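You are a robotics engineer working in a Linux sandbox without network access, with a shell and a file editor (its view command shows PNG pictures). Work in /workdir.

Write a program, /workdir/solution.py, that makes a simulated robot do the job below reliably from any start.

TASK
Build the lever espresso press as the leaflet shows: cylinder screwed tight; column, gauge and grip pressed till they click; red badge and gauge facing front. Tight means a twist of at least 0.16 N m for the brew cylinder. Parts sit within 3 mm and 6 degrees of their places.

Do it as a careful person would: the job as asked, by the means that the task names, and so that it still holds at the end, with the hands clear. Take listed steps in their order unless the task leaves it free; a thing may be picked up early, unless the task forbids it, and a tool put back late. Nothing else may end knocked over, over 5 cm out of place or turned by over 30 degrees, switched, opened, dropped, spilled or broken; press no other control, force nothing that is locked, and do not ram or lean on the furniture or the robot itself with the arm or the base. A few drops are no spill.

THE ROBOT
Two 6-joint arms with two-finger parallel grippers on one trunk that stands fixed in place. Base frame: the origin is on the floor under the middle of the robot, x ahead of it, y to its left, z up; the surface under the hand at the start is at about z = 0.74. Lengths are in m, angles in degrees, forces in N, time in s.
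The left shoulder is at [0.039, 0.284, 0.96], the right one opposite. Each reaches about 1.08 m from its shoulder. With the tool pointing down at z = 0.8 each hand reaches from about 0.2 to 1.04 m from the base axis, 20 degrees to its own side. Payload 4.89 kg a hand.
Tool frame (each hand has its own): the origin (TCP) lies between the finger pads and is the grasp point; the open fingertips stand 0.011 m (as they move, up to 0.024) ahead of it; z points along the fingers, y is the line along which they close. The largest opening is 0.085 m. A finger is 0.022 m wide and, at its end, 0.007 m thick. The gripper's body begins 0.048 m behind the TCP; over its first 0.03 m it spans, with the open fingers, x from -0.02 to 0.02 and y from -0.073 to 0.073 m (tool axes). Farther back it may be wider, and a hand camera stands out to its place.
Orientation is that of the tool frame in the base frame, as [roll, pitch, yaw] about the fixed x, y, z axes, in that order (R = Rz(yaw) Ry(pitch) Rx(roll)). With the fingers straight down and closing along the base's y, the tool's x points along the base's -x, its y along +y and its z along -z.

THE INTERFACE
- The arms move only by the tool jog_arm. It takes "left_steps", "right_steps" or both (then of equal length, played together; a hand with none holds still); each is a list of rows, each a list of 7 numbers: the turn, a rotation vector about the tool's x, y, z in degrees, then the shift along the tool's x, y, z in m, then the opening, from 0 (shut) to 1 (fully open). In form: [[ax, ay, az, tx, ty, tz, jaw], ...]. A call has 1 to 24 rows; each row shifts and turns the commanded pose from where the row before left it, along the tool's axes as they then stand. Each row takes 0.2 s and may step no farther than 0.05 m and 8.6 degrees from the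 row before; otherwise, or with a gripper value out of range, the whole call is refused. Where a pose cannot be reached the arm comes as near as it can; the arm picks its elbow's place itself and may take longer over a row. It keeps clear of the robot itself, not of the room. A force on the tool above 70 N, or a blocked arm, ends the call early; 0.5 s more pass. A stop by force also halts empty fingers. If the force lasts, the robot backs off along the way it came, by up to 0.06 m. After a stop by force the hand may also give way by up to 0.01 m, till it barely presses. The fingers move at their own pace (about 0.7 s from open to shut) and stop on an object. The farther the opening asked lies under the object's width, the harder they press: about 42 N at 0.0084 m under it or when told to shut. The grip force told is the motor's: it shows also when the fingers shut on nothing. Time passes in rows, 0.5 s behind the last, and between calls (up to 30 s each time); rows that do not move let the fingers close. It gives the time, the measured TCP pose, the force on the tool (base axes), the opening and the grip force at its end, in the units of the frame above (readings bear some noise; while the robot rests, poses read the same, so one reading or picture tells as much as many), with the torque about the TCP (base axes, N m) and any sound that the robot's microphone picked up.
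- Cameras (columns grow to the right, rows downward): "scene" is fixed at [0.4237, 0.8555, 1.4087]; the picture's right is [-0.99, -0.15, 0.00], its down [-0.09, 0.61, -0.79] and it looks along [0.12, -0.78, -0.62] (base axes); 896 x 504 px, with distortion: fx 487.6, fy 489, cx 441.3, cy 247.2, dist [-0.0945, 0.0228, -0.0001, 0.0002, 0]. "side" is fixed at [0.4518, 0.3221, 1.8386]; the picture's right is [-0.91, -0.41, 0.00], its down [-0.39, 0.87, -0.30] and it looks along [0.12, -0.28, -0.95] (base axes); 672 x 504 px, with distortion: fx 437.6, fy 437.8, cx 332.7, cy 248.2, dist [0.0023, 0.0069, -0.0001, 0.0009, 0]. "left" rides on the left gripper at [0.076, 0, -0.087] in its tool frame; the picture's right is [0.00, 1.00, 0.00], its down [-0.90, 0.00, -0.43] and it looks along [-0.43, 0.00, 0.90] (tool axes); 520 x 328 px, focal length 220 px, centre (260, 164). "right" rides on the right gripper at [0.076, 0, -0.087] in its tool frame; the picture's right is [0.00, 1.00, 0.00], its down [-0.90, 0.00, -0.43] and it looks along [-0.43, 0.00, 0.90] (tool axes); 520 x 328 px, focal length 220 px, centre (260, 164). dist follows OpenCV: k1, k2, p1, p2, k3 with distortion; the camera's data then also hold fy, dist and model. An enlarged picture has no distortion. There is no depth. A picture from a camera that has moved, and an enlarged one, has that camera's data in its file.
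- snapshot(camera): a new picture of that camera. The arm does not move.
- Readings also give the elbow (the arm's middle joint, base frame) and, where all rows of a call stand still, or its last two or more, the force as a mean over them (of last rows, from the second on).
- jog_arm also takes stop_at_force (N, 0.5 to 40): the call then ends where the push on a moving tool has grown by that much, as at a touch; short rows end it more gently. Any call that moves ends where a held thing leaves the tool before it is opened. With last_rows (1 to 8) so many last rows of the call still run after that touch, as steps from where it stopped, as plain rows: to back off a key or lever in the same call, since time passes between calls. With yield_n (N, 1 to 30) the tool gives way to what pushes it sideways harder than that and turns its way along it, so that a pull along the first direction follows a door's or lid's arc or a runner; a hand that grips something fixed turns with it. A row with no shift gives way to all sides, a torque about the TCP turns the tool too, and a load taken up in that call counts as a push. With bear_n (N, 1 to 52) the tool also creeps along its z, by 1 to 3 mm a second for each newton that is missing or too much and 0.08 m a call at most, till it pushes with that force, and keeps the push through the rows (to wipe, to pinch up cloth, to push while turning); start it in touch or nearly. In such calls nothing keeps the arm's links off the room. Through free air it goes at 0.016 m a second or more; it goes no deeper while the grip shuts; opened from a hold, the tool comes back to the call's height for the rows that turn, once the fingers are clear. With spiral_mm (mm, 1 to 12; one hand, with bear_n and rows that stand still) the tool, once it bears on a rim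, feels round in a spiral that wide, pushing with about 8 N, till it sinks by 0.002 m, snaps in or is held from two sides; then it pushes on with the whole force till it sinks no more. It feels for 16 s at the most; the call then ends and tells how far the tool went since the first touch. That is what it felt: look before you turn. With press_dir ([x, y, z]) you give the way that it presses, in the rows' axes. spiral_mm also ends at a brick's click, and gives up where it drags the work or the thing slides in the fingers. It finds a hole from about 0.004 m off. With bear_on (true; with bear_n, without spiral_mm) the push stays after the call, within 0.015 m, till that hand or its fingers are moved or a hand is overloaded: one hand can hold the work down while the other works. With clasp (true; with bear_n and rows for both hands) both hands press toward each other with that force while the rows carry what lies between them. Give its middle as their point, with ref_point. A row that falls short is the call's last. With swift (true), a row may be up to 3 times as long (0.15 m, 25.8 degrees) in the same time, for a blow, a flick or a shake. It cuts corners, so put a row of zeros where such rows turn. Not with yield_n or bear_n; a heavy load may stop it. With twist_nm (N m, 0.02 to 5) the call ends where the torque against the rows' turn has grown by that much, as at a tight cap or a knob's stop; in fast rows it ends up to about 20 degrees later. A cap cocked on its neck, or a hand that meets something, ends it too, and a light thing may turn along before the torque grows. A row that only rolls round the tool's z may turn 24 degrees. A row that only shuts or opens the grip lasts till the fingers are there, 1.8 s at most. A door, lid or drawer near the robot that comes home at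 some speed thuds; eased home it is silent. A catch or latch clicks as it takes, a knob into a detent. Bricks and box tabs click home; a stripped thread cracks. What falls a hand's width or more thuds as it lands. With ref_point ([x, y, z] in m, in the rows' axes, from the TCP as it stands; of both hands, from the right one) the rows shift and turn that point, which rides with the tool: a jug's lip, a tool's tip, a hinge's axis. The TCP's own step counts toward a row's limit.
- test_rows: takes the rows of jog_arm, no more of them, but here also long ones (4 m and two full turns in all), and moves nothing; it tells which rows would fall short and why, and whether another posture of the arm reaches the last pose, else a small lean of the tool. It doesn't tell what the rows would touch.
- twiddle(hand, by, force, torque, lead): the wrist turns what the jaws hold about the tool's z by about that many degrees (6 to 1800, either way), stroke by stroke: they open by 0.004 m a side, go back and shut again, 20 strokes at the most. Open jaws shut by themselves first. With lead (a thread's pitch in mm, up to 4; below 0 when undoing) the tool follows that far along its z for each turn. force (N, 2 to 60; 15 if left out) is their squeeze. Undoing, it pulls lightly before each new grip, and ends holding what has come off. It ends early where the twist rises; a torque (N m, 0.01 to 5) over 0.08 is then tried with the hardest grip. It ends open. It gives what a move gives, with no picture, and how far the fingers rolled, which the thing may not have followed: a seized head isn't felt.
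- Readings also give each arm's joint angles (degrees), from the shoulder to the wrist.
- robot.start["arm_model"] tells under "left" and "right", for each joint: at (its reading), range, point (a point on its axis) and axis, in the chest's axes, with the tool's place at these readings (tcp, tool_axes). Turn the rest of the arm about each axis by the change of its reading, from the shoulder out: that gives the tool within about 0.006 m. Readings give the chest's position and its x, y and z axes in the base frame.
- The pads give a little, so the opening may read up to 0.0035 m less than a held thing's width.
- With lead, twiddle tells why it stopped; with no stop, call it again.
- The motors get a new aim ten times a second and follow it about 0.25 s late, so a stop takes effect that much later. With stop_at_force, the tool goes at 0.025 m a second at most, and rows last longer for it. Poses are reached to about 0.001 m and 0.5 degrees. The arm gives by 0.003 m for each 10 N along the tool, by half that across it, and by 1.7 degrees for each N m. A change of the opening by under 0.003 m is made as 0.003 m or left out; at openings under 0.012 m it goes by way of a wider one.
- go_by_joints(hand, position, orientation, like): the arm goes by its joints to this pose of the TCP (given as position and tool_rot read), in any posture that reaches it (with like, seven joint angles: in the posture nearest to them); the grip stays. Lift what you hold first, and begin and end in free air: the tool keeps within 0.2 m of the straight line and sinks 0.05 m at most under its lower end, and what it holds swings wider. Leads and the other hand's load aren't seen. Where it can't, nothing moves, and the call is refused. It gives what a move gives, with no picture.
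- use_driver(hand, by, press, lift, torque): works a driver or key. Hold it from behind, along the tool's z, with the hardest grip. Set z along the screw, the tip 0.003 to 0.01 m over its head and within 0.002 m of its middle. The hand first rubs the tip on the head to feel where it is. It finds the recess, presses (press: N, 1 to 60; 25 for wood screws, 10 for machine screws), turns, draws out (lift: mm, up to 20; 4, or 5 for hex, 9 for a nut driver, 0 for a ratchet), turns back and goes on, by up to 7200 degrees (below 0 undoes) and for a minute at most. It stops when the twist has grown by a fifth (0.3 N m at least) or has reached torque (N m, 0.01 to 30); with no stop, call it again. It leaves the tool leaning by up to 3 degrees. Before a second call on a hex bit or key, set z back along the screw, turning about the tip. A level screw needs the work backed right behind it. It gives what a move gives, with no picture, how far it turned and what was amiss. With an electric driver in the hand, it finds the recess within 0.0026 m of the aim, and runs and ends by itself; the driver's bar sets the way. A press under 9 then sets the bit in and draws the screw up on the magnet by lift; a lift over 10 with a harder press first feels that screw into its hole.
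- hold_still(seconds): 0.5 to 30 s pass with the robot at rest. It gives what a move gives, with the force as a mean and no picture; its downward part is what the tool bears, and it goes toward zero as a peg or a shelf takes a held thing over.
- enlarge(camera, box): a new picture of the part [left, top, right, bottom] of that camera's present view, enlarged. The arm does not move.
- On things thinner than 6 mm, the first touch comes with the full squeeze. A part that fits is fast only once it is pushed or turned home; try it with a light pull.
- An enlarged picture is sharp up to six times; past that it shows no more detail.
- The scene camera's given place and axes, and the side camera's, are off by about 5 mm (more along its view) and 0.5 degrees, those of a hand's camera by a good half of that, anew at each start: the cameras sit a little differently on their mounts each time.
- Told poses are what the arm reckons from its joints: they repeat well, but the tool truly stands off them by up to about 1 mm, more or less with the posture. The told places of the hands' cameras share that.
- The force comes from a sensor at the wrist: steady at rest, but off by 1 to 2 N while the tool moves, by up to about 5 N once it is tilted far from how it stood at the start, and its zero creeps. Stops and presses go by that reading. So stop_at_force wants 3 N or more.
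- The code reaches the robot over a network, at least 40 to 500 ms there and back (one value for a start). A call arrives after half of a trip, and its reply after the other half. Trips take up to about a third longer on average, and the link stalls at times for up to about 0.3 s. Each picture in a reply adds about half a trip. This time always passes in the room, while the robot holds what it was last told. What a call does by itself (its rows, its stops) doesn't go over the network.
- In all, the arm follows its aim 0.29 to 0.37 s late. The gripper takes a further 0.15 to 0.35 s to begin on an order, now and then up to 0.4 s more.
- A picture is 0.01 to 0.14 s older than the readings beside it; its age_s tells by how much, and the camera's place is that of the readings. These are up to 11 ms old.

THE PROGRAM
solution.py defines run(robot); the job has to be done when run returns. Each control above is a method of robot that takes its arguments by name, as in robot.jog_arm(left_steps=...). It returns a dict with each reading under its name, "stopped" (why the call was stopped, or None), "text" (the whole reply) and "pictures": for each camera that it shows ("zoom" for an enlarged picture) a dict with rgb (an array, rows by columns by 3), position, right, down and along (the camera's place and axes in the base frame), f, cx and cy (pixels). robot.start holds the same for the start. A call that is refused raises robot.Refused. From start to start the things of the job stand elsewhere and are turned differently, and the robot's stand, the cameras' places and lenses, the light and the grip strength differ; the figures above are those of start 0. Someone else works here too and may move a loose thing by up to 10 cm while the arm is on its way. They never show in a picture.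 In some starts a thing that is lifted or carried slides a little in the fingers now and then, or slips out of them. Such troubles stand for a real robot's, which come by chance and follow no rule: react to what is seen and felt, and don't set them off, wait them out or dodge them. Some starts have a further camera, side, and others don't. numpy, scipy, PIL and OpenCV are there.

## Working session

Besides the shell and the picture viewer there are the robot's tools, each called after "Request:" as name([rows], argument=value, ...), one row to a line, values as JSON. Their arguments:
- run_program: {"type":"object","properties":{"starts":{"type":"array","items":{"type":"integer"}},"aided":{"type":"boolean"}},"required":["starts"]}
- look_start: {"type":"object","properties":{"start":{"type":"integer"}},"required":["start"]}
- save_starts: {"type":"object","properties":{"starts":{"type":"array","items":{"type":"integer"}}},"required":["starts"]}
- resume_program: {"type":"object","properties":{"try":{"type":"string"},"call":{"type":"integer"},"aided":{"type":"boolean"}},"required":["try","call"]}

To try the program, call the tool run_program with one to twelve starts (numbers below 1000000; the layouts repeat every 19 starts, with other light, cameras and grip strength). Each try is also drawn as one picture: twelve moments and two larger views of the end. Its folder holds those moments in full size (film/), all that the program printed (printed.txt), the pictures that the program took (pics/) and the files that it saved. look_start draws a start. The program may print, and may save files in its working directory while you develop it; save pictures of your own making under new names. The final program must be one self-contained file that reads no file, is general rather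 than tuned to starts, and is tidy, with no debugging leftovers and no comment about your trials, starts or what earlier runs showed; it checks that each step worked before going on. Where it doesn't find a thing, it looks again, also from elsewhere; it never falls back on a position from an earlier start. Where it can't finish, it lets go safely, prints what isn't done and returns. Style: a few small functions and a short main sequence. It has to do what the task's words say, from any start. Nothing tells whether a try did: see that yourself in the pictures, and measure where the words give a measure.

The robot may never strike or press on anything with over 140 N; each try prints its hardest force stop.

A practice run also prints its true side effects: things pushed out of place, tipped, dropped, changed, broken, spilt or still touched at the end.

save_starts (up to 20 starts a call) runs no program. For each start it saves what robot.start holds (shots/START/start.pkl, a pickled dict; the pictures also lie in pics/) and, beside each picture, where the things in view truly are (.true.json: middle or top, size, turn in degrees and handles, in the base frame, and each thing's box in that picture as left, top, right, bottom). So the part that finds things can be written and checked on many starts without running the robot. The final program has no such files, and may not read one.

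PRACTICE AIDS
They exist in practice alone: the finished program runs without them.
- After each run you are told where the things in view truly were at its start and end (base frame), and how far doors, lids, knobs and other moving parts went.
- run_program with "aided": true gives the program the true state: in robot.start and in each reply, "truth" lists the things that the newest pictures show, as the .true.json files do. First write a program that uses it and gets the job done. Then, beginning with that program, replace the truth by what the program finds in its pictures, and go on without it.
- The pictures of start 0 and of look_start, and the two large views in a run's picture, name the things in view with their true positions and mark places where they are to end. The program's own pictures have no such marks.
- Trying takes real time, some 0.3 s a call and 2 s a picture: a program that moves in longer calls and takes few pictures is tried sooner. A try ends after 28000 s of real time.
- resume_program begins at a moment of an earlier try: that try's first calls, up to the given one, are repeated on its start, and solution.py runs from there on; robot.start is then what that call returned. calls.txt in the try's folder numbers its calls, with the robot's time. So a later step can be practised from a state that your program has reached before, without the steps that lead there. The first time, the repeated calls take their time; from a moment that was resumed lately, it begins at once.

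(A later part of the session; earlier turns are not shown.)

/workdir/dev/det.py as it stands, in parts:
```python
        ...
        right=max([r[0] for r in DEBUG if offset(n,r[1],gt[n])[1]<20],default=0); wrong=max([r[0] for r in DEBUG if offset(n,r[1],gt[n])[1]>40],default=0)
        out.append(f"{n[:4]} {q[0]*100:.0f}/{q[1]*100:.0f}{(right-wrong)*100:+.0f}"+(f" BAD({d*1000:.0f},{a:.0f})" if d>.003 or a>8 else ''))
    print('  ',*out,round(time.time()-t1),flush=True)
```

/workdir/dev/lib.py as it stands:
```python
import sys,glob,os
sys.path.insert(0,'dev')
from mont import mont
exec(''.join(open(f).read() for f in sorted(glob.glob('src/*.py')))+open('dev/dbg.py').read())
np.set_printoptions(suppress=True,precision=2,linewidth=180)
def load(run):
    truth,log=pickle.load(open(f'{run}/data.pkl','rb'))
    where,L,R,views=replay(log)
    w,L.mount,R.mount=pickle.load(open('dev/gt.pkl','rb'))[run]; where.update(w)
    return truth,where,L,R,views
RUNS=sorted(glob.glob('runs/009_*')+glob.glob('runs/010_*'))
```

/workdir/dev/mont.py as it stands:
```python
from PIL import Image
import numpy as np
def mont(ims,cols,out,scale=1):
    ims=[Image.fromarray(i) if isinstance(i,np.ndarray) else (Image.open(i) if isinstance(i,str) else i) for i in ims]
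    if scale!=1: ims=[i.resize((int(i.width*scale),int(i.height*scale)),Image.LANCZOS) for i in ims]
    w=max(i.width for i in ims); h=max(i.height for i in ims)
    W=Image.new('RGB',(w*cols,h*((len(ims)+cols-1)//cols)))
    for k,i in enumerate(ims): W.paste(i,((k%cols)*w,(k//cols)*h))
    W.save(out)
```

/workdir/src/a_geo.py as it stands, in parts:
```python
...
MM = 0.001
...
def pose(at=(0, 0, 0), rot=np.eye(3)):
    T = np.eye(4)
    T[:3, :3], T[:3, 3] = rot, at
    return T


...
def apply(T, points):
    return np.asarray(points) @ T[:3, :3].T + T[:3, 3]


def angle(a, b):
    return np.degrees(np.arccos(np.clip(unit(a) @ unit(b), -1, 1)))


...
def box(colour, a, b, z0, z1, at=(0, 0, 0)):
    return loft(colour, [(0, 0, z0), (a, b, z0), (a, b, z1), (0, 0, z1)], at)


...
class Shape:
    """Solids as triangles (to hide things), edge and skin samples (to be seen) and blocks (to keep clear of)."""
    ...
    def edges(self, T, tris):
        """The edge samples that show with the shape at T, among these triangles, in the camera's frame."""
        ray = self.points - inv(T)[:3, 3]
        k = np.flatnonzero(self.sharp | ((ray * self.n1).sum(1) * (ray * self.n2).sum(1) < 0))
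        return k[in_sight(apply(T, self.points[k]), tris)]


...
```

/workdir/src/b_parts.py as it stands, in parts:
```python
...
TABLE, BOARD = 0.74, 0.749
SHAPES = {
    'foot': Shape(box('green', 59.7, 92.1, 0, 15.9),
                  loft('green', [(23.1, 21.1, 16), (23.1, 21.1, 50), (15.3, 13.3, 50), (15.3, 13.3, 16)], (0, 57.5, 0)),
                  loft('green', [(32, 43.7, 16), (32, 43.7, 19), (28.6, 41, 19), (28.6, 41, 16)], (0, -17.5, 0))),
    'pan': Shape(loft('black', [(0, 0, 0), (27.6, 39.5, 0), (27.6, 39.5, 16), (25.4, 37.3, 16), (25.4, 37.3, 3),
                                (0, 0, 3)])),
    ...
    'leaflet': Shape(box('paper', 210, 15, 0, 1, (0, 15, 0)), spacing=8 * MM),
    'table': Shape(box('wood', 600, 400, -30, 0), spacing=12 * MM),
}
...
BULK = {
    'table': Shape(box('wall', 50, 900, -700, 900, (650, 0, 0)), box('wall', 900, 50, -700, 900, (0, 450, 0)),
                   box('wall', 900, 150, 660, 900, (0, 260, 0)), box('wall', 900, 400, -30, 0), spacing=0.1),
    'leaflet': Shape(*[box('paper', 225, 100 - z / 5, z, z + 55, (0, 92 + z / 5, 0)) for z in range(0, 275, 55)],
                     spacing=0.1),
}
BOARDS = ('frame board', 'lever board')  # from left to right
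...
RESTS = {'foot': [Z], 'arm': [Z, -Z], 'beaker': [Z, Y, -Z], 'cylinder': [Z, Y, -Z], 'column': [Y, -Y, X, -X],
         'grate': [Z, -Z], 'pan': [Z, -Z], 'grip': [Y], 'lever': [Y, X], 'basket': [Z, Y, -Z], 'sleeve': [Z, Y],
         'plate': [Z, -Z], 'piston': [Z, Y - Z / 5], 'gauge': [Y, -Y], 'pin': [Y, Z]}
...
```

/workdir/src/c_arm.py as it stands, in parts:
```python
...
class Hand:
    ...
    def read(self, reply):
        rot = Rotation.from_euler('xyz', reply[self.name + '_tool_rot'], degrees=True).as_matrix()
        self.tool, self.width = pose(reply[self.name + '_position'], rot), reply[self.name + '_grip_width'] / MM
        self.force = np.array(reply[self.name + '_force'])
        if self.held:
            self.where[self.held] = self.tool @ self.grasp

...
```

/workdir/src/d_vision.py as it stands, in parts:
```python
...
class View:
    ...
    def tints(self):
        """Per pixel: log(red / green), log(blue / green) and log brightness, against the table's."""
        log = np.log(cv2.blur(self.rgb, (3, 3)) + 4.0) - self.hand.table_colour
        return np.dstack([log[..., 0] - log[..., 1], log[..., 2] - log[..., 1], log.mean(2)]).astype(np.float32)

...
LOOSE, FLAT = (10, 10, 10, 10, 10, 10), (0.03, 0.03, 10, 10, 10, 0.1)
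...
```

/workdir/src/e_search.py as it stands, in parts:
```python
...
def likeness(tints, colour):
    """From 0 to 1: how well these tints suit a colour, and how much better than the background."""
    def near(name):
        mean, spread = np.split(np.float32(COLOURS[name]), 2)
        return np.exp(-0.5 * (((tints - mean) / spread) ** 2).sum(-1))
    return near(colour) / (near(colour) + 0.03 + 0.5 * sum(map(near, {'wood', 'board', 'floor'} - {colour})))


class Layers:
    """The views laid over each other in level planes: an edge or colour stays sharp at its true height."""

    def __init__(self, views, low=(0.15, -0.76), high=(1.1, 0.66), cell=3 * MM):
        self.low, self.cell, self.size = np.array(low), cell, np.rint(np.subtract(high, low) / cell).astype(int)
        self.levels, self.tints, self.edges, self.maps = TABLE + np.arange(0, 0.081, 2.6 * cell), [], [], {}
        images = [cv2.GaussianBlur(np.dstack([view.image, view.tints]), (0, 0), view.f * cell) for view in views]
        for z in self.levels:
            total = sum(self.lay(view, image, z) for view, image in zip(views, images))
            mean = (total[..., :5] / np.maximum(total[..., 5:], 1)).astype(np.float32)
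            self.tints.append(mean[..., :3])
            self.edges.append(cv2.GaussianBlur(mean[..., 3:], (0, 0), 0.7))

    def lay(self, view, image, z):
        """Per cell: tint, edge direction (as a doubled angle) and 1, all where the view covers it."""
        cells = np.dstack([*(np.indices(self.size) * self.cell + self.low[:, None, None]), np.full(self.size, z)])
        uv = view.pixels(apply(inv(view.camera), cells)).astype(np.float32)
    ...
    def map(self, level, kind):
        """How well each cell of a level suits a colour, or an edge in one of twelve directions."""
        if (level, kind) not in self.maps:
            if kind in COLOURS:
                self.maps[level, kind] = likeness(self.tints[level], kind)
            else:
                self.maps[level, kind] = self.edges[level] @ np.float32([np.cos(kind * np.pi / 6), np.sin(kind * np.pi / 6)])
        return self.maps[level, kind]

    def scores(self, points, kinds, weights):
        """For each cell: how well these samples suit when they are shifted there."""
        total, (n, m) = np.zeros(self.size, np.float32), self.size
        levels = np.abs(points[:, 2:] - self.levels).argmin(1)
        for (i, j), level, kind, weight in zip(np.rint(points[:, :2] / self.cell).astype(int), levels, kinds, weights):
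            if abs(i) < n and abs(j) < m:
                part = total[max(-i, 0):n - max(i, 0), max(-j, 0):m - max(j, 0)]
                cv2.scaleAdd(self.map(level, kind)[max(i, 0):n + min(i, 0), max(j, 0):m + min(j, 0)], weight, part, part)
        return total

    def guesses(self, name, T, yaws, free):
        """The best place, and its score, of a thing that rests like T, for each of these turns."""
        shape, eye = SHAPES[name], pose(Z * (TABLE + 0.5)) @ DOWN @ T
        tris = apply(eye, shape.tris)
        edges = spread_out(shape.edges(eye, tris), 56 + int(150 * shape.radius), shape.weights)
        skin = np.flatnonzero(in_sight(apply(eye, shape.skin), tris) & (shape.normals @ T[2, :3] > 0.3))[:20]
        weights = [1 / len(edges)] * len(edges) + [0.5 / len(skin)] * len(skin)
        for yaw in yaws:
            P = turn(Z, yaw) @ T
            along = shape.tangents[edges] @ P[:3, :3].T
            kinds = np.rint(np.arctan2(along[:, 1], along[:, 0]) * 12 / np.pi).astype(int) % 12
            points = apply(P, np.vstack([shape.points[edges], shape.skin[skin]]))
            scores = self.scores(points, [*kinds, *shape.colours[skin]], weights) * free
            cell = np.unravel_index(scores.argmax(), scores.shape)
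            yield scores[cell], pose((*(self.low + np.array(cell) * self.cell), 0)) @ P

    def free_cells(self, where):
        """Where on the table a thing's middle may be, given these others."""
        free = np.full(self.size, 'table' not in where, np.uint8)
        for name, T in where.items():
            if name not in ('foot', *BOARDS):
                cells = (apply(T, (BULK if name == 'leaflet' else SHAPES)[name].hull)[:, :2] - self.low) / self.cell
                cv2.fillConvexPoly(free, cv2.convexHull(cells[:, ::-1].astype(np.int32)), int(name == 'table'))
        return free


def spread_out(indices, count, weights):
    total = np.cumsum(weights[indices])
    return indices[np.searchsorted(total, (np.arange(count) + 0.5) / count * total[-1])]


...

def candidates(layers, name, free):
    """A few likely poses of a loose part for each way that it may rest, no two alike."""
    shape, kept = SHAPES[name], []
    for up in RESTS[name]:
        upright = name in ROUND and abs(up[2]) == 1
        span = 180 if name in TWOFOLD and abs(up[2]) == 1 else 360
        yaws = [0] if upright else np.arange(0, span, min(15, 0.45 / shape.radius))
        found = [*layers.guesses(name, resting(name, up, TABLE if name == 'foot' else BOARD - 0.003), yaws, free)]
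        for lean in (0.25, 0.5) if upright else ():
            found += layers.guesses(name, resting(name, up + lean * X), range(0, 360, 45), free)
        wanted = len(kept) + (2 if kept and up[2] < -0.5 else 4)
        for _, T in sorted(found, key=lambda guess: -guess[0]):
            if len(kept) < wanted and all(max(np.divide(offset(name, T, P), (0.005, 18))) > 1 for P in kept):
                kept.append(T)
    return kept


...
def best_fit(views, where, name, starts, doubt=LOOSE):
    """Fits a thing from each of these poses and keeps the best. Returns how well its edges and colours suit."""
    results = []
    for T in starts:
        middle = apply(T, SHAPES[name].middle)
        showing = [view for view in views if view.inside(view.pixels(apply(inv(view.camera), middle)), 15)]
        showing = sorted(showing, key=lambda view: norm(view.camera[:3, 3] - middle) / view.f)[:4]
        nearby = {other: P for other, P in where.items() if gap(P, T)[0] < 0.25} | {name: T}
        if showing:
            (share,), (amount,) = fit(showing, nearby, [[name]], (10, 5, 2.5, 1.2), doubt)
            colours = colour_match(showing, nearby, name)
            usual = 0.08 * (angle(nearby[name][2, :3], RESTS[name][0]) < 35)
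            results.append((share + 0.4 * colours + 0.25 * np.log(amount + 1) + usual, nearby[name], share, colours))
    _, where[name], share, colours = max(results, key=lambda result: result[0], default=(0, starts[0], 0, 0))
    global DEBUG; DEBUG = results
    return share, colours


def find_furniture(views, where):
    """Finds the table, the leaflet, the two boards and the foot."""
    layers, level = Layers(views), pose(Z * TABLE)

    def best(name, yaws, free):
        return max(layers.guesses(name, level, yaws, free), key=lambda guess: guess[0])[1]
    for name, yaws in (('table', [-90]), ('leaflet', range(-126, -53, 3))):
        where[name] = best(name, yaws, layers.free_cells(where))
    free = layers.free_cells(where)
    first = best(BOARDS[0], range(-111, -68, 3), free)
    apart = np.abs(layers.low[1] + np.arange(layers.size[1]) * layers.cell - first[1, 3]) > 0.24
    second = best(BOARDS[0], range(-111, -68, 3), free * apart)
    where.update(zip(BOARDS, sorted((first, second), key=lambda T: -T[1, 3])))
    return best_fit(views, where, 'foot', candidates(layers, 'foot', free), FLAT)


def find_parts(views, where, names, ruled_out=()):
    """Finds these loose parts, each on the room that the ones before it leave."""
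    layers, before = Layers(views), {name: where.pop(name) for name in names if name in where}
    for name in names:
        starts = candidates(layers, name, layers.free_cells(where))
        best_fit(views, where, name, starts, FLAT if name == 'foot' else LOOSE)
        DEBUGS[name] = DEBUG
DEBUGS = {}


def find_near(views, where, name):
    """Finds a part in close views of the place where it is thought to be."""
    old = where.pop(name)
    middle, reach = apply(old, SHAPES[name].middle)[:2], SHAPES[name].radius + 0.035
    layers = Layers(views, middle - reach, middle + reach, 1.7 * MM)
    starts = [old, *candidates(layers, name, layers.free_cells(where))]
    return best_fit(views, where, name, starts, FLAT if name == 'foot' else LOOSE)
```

View /workdir/tmp.png

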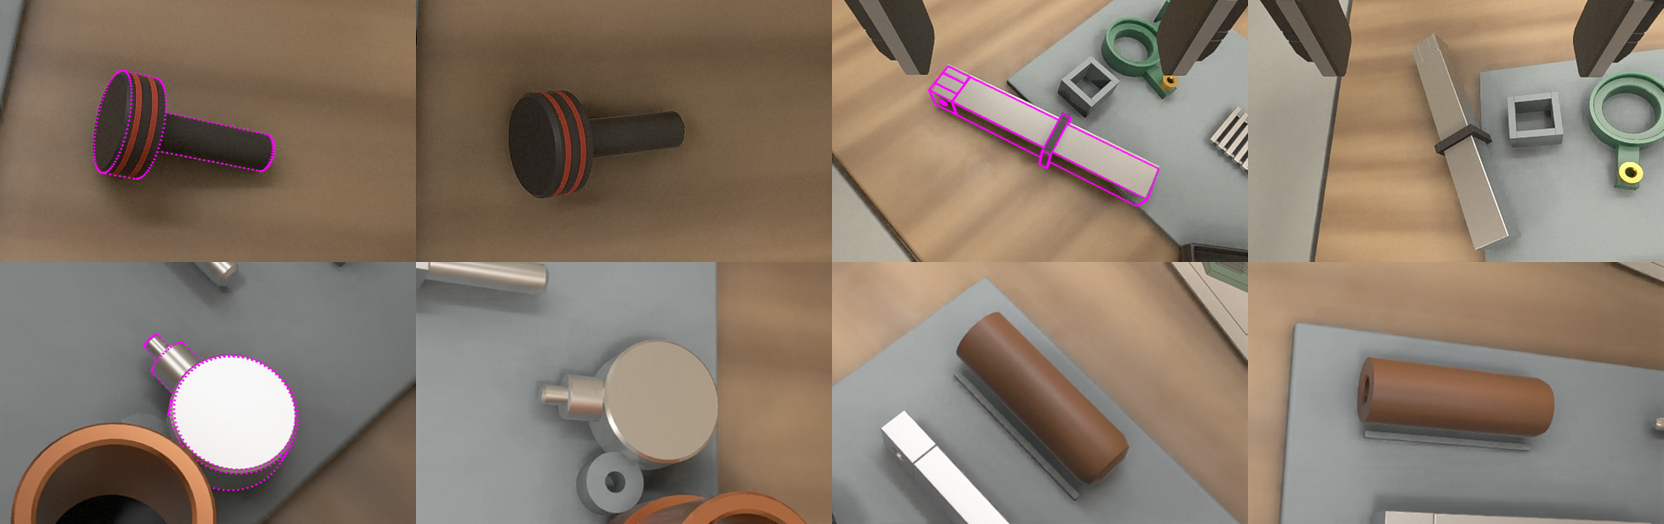

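```bash
cd /workdir; python3 - <<'E'
p='src/b_parts.py'; s=open(p).read()
s=s.replace("""'table': Shape(box('wood', 600, 400, -30, 0), spacing=12 * MM),""","""'table': Shape(box('wood', 600, 120, -30, 0, (0, -280, 0)), spacing=12 * MM),""")
open(p,'w').write(s)
p='src/e_search.py'; s=open(p).read()
a=s.index("    def free_cells"); b=s.index("def spread_out")
s=s[:a]+'''    def outline(self, points):
        """The cells that these points span, and those next to them."""
        cells = ((points[:, :2] - self.low) / self.cell)[:, ::-1].astype(np.int32)
        mask = cv2.fillConvexPoly(np.zeros(self.size, np.uint8), cv2.convexHull(cells), 1)
        return cv2.dilate(mask, np.ones((3, 3))) > 0

    def erase(self, name, T):
        """Takes a known thing out of the search, or for the table all that lies beyond it."""
        if name == 'table':
            self.open &= self.outline(apply(T, np.array([*product((-0.6, 0.6), (-0.42, 0.4), [0])])))
        elif name not in ('foot', *BOARDS):
            self.open &= ~self.outline(apply(T, BULK.get(name, SHAPES[name]).hull))
        self.maps = {}


'''+s[b:]
s=s.replace("""            self.edges.append(cv2.GaussianBlur(mean[..., 3:], (0, 0), 0.7))
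""","""            self.edges.append(cv2.GaussianBlur(mean[..., 3:], (0, 0), 0.7))
            self.open &= total[..., 5] + (z > TABLE) > 0
        for name, T in where.items():
            self.erase(name, T)
""")
s=s.replace("def __init__(self, views, low=","def __init__(self, views, where, low=")
s=s.replace("        images = [cv2","        self.open = np.ones(self.size, bool)\n        images = [cv2")
s=s.replace("""                self.maps[level, kind] = likeness(self.tints[level], kind)
            else:
                self.maps[level, kind] = self.edges[level] @ np.float32([np.cos(kind * np.pi / 6), np.sin(kind * np.pi / 6)])
""","""                values = likeness(self.tints[level], kind)
            else:
                values = self.edges[level] @ np.float32([np.cos(kind * np.pi / 6), np.sin(kind * np.pi / 6)])
            self.maps[level, kind] = values * self.open
""")
s=s.replace(", yaws, free)",", yaws)").replace(", weights) * free",", weights)").replace("range(0, 360, 45), free)","range(0, 360, 45))").replace("def candidates(layers, name, free):","def candidates(layers, name):")
s=s.replace("""            usual = 0.08 * (angle(nearby[name][2, :3], RESTS[name][0]) < 35)
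""","""            usual = (0.09 if RESTS[name][0][2] else 0.04) * nearby[name][2, :3] @ RESTS[name][0]
""")
a=s.index("def find_furniture")
s=s[:a]+'''def find_furniture(views, where):
    """Finds the table, the leaflet, the two boards and the foot."""
    layers, boards = Layers(views, {}), []

    def best(name, swing):
        guesses = layers.guesses(name, pose(Z * TABLE), range(-90 - swing, -89 + swing, 3))
        return max(guesses, key=lambda guess: guess[0])[1]
    for name, swing in (('table', 0), ('leaflet', 36)):
        where[name] = best(name, swing)
        layers.erase(name, where[name])
    best_fit(views, where, 'foot', candidates(layers, 'foot'), FLAT)
    for name in BOARDS:
        boards.append(best(name, 21))
        layers.open &= ~layers.outline(apply(boards[-1], SHAPES[name].hull))
        layers.maps = {}
    where.update(zip(BOARDS, sorted(boards, key=lambda T: -T[1, 3])))


def find_parts(views, where, names):
    """Finds these loose parts, each in the room that the ones before it leave."""
    before = {name: where.pop(name) for name in names if name in where}
    layers = Layers(views, where)
    for name in names:
        starts = candidates(layers, name) + [T for other, T in before.items() if other == name]
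        if best_fit(views, where, name, starts, FLAT if name == 'foot' else LOOSE)[0] > 0.45:
            layers.erase(name, where[name])


def find_near(views, where, name):
    """Finds a part in close views of the place where it is thought to be."""
    old = where.pop(name)
    middle, reach = apply(old, SHAPES[name].middle)[:2], SHAPES[name].radius + 0.035
    layers = Layers(views, {}, middle - reach, middle + reach, 1.7 * MM)
    return best_fit(views, where, name, [old, *candidates(layers, name)], FLAT if name == 'foot' else LOOSE)
'''
open(p,'w').write(s)
s=open('dev/det.py').read()
s=s.replace("""out.append(f"{n[:4]} {q[0]*100:.0f}/{q[1]*100:.0f}{(right-wrong)*100:+.0f}"+(f" BAD({d*1000:.0f},{a:.0f})" if d>.003 or a>8 else ''))""",
"""
        if d>.003 or a>8 or q[0]<.55 or right-wrong<.05: out.append(f"{n[:4]} {q[0]*100:.0f}/{q[1]*100:.0f}{(right-wrong)*100:+.0f}"+(f" BAD({d*1000:.0f},{a:.0f})" if d>.003 or a>8 else ''))""").replace("print('  ',*out","print('   close:',*out")
s=s.replace("        \n        if d>","        if d>")
open('dev/det.py','w').write(s)
E
export OMP_NUM_THREADS=1 OPENBLAS_NUM_THREADS=1; python3 dev/det.py 0 > /tmp/d0 2>&1 & python3 dev/det.py 1 > /tmp/d1 2>&1; wait; cat /tmp/d0 /tmp/d1
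```

```text
runs/009_start0 [0.84 0.01] [0, 0, 0] [ 0.9  -2.96] survey: beaker(5,172) gauge(9,37) t 29
   close: beak 63/85-59 BAD(5,174) gaug 22/69-140 BAD(72,53) 16
runs/010_start1 [0.89 0.01] [0, 1, 0] [-90.86 556.  ] survey: arm(198,75) column(224,130) piston(7,12) pin(5,4) t 28
   close: gaug 63/48+1 BAD(1,9) 16
runs/010_start2 [0.65 0.15] [0, 0, 1]  survey: piston(434,68) pin(8,6) t 28
   close: leve 54/49+6 17
runs/010_start4 [0.85 0.  ] [0, 0, 0] [0. 4.] survey: piston(6,13) t 29
   close: 17
runs/010_start6 [ 0.89 -0.09] [0, 0, 0] [  0. -48.] survey: grip(2,176) t 29
   close: pin 71/75+57 BAD(6,2) 17
runs/010_start9 [0.6  0.01] [0, 0, 0] [0.73 1.85] survey: column(7,88) grate(13,7) piston(847,115) pin(7,8) t 29
   close: colu 51/68-9 BAD(3,91) plat 52/89+33 17
runs/009_start7 [ 0.69 -0.04] [0, 0, 1] [ 2.82 -0.98] survey: grate(4,179) piston(849,102) t 31
   close: 17
runs/010_start10 [1.05 0.01] [686, 288, 536] [ 0.9  -4.04] survey: arm(459,19) beaker(767,92) cylinder(7,3) column(320,79) grate(623,29) pan(1086,69) grip(426,177) lever(86,75) basket(548,28) sleeve(716,24) plate(494,12) piston(674,102) gauge(597,176) pin(348,108) t 25
   close: cyli 70/48+97 BAD(6,1) grip 81/63+4 BAD(5,0) gaug 66/54+11 BAD(2,9) 16
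runs/010_start3 [0.75 0.01] [0, 0, 0] [2. 1.] survey: piston(7,15) t 32
   close: 18
runs/010_start5 [ 0.84 -0.  ] [0, 0, 0] [-1.1   3.04] survey: column(6,13) grip(1,179) basket(7,14) piston(5,14) t 28
   close: 18
runs/010_start8 [ 0.8  -0.09] [0, 0, 0] [ 1.9  -3.96] survey: grate(2,170) grip(2,176) gauge(797,51) pin(8,4) t 32
   close: grip 82/58+4 gaug 29/69-143 BAD(78,176) 18
```

```bash
cd /workdir; python3 - <<'E'
exec(open('dev/lib.py').read())
ims=[]
for run,n in [('runs/010_start2','piston'),('runs/010_start10','lever'),('runs/010_start1','piston'),('runs/009_start7','piston')]:
    truth,gt,L,R,views=load(run); sv=[v for v in views if v.tag=='survey']
    for h in(L,R): h.table_colour=np.median(np.log(np.vstack([v.rgb.reshape(-1,3)[::50] for v in sv if v.hand is h])+4.),0)
    lay=Layers(sv,{})
    for a in [np.dstack([likeness(lay.tints[0],'paper'),likeness(lay.tints[0],'wood'),likeness(lay.tints[2],'black')]),np.dstack([lay.map(0,6),lay.map(0,0),np.abs(lay.map(0,3))])]:
        ims.append(np.ascontiguousarray((a*255).clip(0,255).astype(np.uint8)[::-1,::-1]))
mont(ims,4,'tmp.png',0.85)
E
```

```text
(no output)
```

View /workdir/tmp.png

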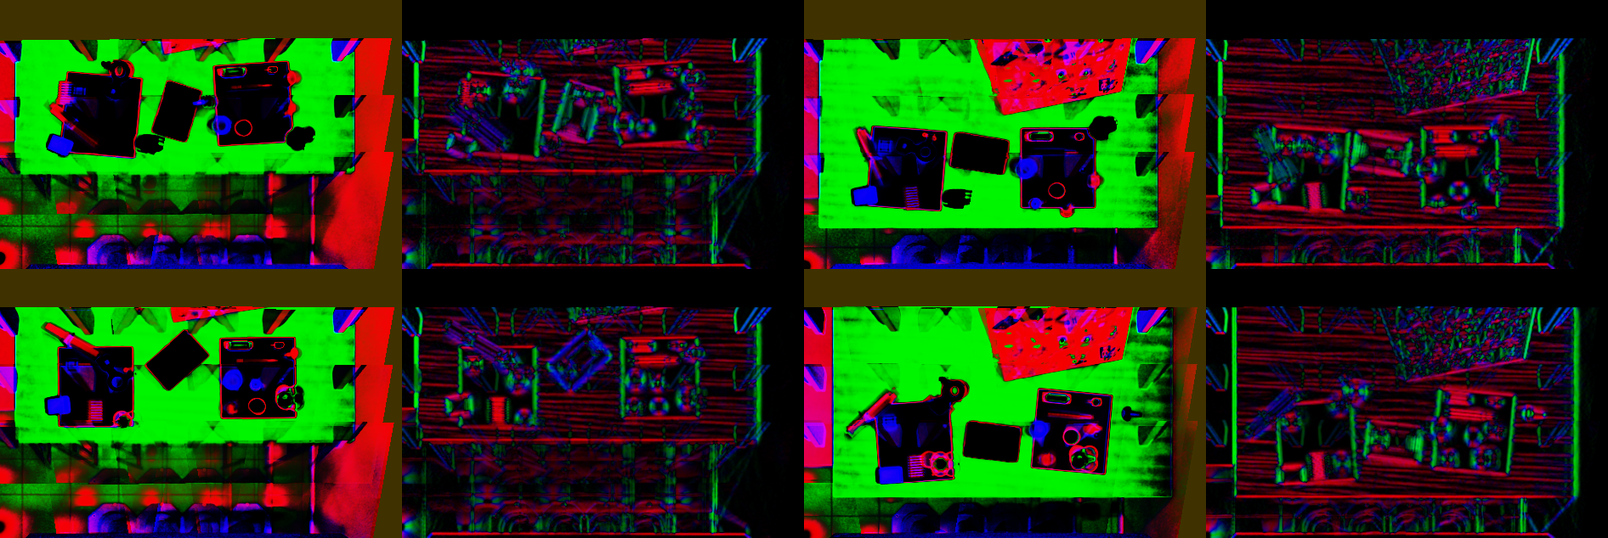

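```bash
cd /workdir && ls && wc -l src/*.py dev/*.py && cat src/a_geo.py
```

```text
allscene.png
cu0.png
cu1.png
cu2.png
cu3.png
dev
leafrow0.png
leafrow1.png
leafrow2.png
ov0.png
ov16.png
ov8.png
pics
runs
shots
solution.py
src
start0
tmp.png
tmp2.png
truth_tab.py
truth_tab.txt
  148 src/a_geo.py
   82 src/b_parts.py
  144 src/c_arm.py
  158 src/d_vision.py
  195 src/e_search.py
   51 dev/ba0.py
   27 dev/ba1.py
   40 dev/base0.py
   39 dev/bot1.py
   22 dev/col.py
   42 dev/dbg.py
   23 dev/det.py
   40 dev/e1.py
   16 dev/e2.py
   16 dev/e3.py
   25 dev/e4.py
   19 dev/fake.py
  151 dev/geo.py
   30 dev/gt.py
   40 dev/kin.py
   11 dev/lib.py
    9 dev/mont.py
   17 dev/pert.py
   47 dev/pmodels.py
   13 dev/rect.py
 1405 total
from functools import cached_property, lru_cache
from itertools import product

import cv2
import numpy as np
from scipy.spatial.transform import Rotation

MM = 0.001
X, Y, Z = np.eye(3)
inv, norm = np.linalg.inv, np.linalg.norm


class Trouble(Exception):
    """A step did not work out."""


# ---------------------------------------------------------------- geometry

def unit(v):
    v = np.asarray(v, float)
    return v / (norm(v, axis=-1, keepdims=True) + 1e-12)


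def pose(at=(0, 0, 0), rot=np.eye(3)):
    T = np.eye(4)
    T[:3, :3], T[:3, 3] = rot, at
    return T


def shift(x=0.0, y=0.0, z=0.0):
    """A shift given in mm."""
    return pose(np.array([x, y, z]) * MM)


def turn(axis, degrees):
    return pose(rot=Rotation.from_rotvec(unit(axis) * degrees, degrees=True).as_matrix())


def twist(v, centre=np.zeros(3)):
    """A turn by the rotation vector v[:3] about centre, then a shift by v[3:]."""
    return pose(centre + v[3:], Rotation.from_rotvec(v[:3]).as_matrix()) @ pose(-centre)


def frame(at, y, z):
    """The pose with this z axis whose y axis is nearest to y."""
    x = unit(np.cross(y, z))
    return pose(at, np.column_stack([x, np.cross(unit(z), x), unit(z)]))


def apply(T, points):
    return np.asarray(points) @ T[:3, :3].T + T[:3, 3]


def angle(a, b):
    return np.degrees(np.arccos(np.clip(unit(a) @ unit(b), -1, 1)))


def gap(A, B):
    """Distance (m) and angle (degrees) between two poses."""
    return norm((A - B)[:3, 3]), np.degrees(np.arccos(np.clip(((A * B)[:3, :3].sum() - 1) / 2, -1, 1)))


def loft(colour, rings, at=(0, 0, 0), axis=Z):
    """A solid through round (radius, z) or square (half x, half y, z) rings in mm: up outside, down inside."""
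    rings, place = np.array(rings) * MM, shift(*at) @ pose(rot=np.roll(np.eye(3), np.argmax(axis) + 1, 0))
    is_round = rings.shape[1] == 2
    a = np.linspace(0, 2 * np.pi, 40, endpoint=False)
    outline = np.column_stack([np.cos(a), np.sin(a)]) if is_round else [(1, 1), (-1, 1), (-1, -1), (1, -1)]
    section = rings[:, None, :-1] * outline
    grid = np.dstack([section, np.broadcast_to(rings[:, -1:], section.shape[:2])])
    blocks = []
    for low, high in zip(rings, rings[1:]):
        a, b = np.maximum(low, high)[[0, -2]]
        if high[-1] > low[-1]:
            centre = place @ pose(Z * (low[-1] + high[-1]) / 2)
            blocks.append((centre, (a, b, (high[-1] - low[-1]) / 2, a * is_round)))
    return colour, apply(place, grid), blocks


def box(colour, a, b, z0, z1, at=(0, 0, 0)):
    return loft(colour, [(0, 0, z0), (a, b, z0), (a, b, z1), (0, 0, z1)], at)


def rod(colour, profile, at=(0, 0, 0), axis=Z):
    return loft(colour, [(0, profile[0][1]), *profile, (0, profile[-1][1])], at, axis)


class Shape:
    """Solids as triangles (to hide things), edge and skin samples (to be seen) and blocks (to keep clear of)."""

    def __init__(self, *solids, spacing=2.03 * MM):
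        tris, colours, edges = [], [], []
        for colour, v, _ in solids:
            nxt, up = np.roll(v, -1, 1), np.roll(v, -1, 0)
            far = np.roll(up, -1, 1)
            n = unit(np.cross(far - v, up - nxt) * 1e6)
            tris += [np.stack(c, 2).reshape(-1, 3, 3) for c in ((v, nxt, far), (v, far, up))]
            colours += [colour] * 2 * len(tris[-1])
            edges += [np.stack(e, 2).reshape(-1, 4, 3) for e in
                      ((v, nxt, n, np.roll(n, 1, 0)), (v, up, n, np.roll(n, 1, 1)))]
        self.sample_faces(np.concatenate(tris), np.array(colours), 3 * spacing)
        self.sample_edges(*np.concatenate(edges).transpose(1, 0, 2), spacing)
        self.frames, self.sizes = map(np.array, zip(*(block for solid in solids for block in solid[2])))
        self.middle = (self.points.min(0) + self.points.max(0)) / 2
        self.radius = norm(self.points - self.middle, axis=1).max()
        self.hull = np.vstack([self.skin, self.points[::3]])

    def sample_faces(self, tris, colours, spacing):
        normals = np.cross(tris[:, 1] - tris[:, 0], tris[:, 2] - tris[:, 0])
        area, random = norm(normals, axis=1) / 2, np.random.default_rng(0)
        k = random.choice(len(tris), max(300, int(area.sum() / spacing ** 2)), p=area / area.sum())
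        self.skin = np.einsum('ij,ijk->ik', random.dirichlet((1, 1, 1), len(k)), tris[k])
        self.tris, self.normals, self.colours = tris[area > 1e-10], unit(normals[k]), colours[k]

    def sample_edges(self, a, b, n1, n2, spacing):
        length, bend = norm(b - a, axis=1), (n1 * n2).sum(1)
        count = np.ceil(length / spacing).astype(int) * (n1.any(1) & n2.any(1) & (bend < 0.99999))
        k = np.repeat(np.arange(len(a)), count)
        along = (np.arange(len(k)) - np.repeat(np.cumsum(count) - count, count) + 0.5) / count[k]
        self.points, self.tangents = a[k] + (b - a)[k] * along[:, None], unit(b - a)[k]
        self.n1, self.n2, self.sharp, self.weights = n1[k], n2[k], bend[k] < 0.8, length[k] / count[k] / spacing

    def edges(self, T, tris):
        """The edge samples that show with the shape at T, among these triangles, in the camera's frame."""
        ray = self.points - inv(T)[:3, 3]
        k = np.flatnonzero(self.sharp | ((ray * self.n1).sum(1) * (ray * self.n2).sum(1) < 0))
        return k[in_sight(apply(T, self.points[k]), tris)]


def in_sight(points, tris):
    """Which points are hidden by none of the triangles, seen from the origin."""
    a, b, c = tris.transpose(1, 0, 2)
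    det = (a * np.cross(b, c)).sum(1)
    rays, corners = unit(points), unit(tris)
    near = (det < -1e-14) & (corners.max(1) > rays.min(0) - 0.02).all(1) & (corners.min(1) < rays.max(0) + 0.02).all(1)
    a, b, c, ends = a[near], b[near], c[near], (points - 0.3 * MM * rays).astype(np.float32)
    u, v, w = (ends @ (np.cross(p, q).T / det[near]).astype(np.float32) for p, q in ((b, c), (c, a), (a, b)))
    return ~((u >= 0) & (v >= 0) & (w >= 0) & (u + v + w > 1)).any(1)


def distances(points, frames, sizes):
    """Distance of each point from each block (half x, half y, half z, corner radius); below 0 inside."""
    p = np.abs(frames[:, :3, :3].transpose(0, 2, 1) @ (points.T - frames[:, :3, 3:])) - sizes[:, :3, None]
    rounding = sizes[:, 3:]

    def corner(a, b):
        return np.sqrt(np.maximum(a, 0) ** 2 + np.maximum(b, 0) ** 2) + np.minimum(np.maximum(a, b), 0)
    return corner(corner(p[:, 0] + rounding, p[:, 1] + rounding) - rounding, p[:, 2])
```

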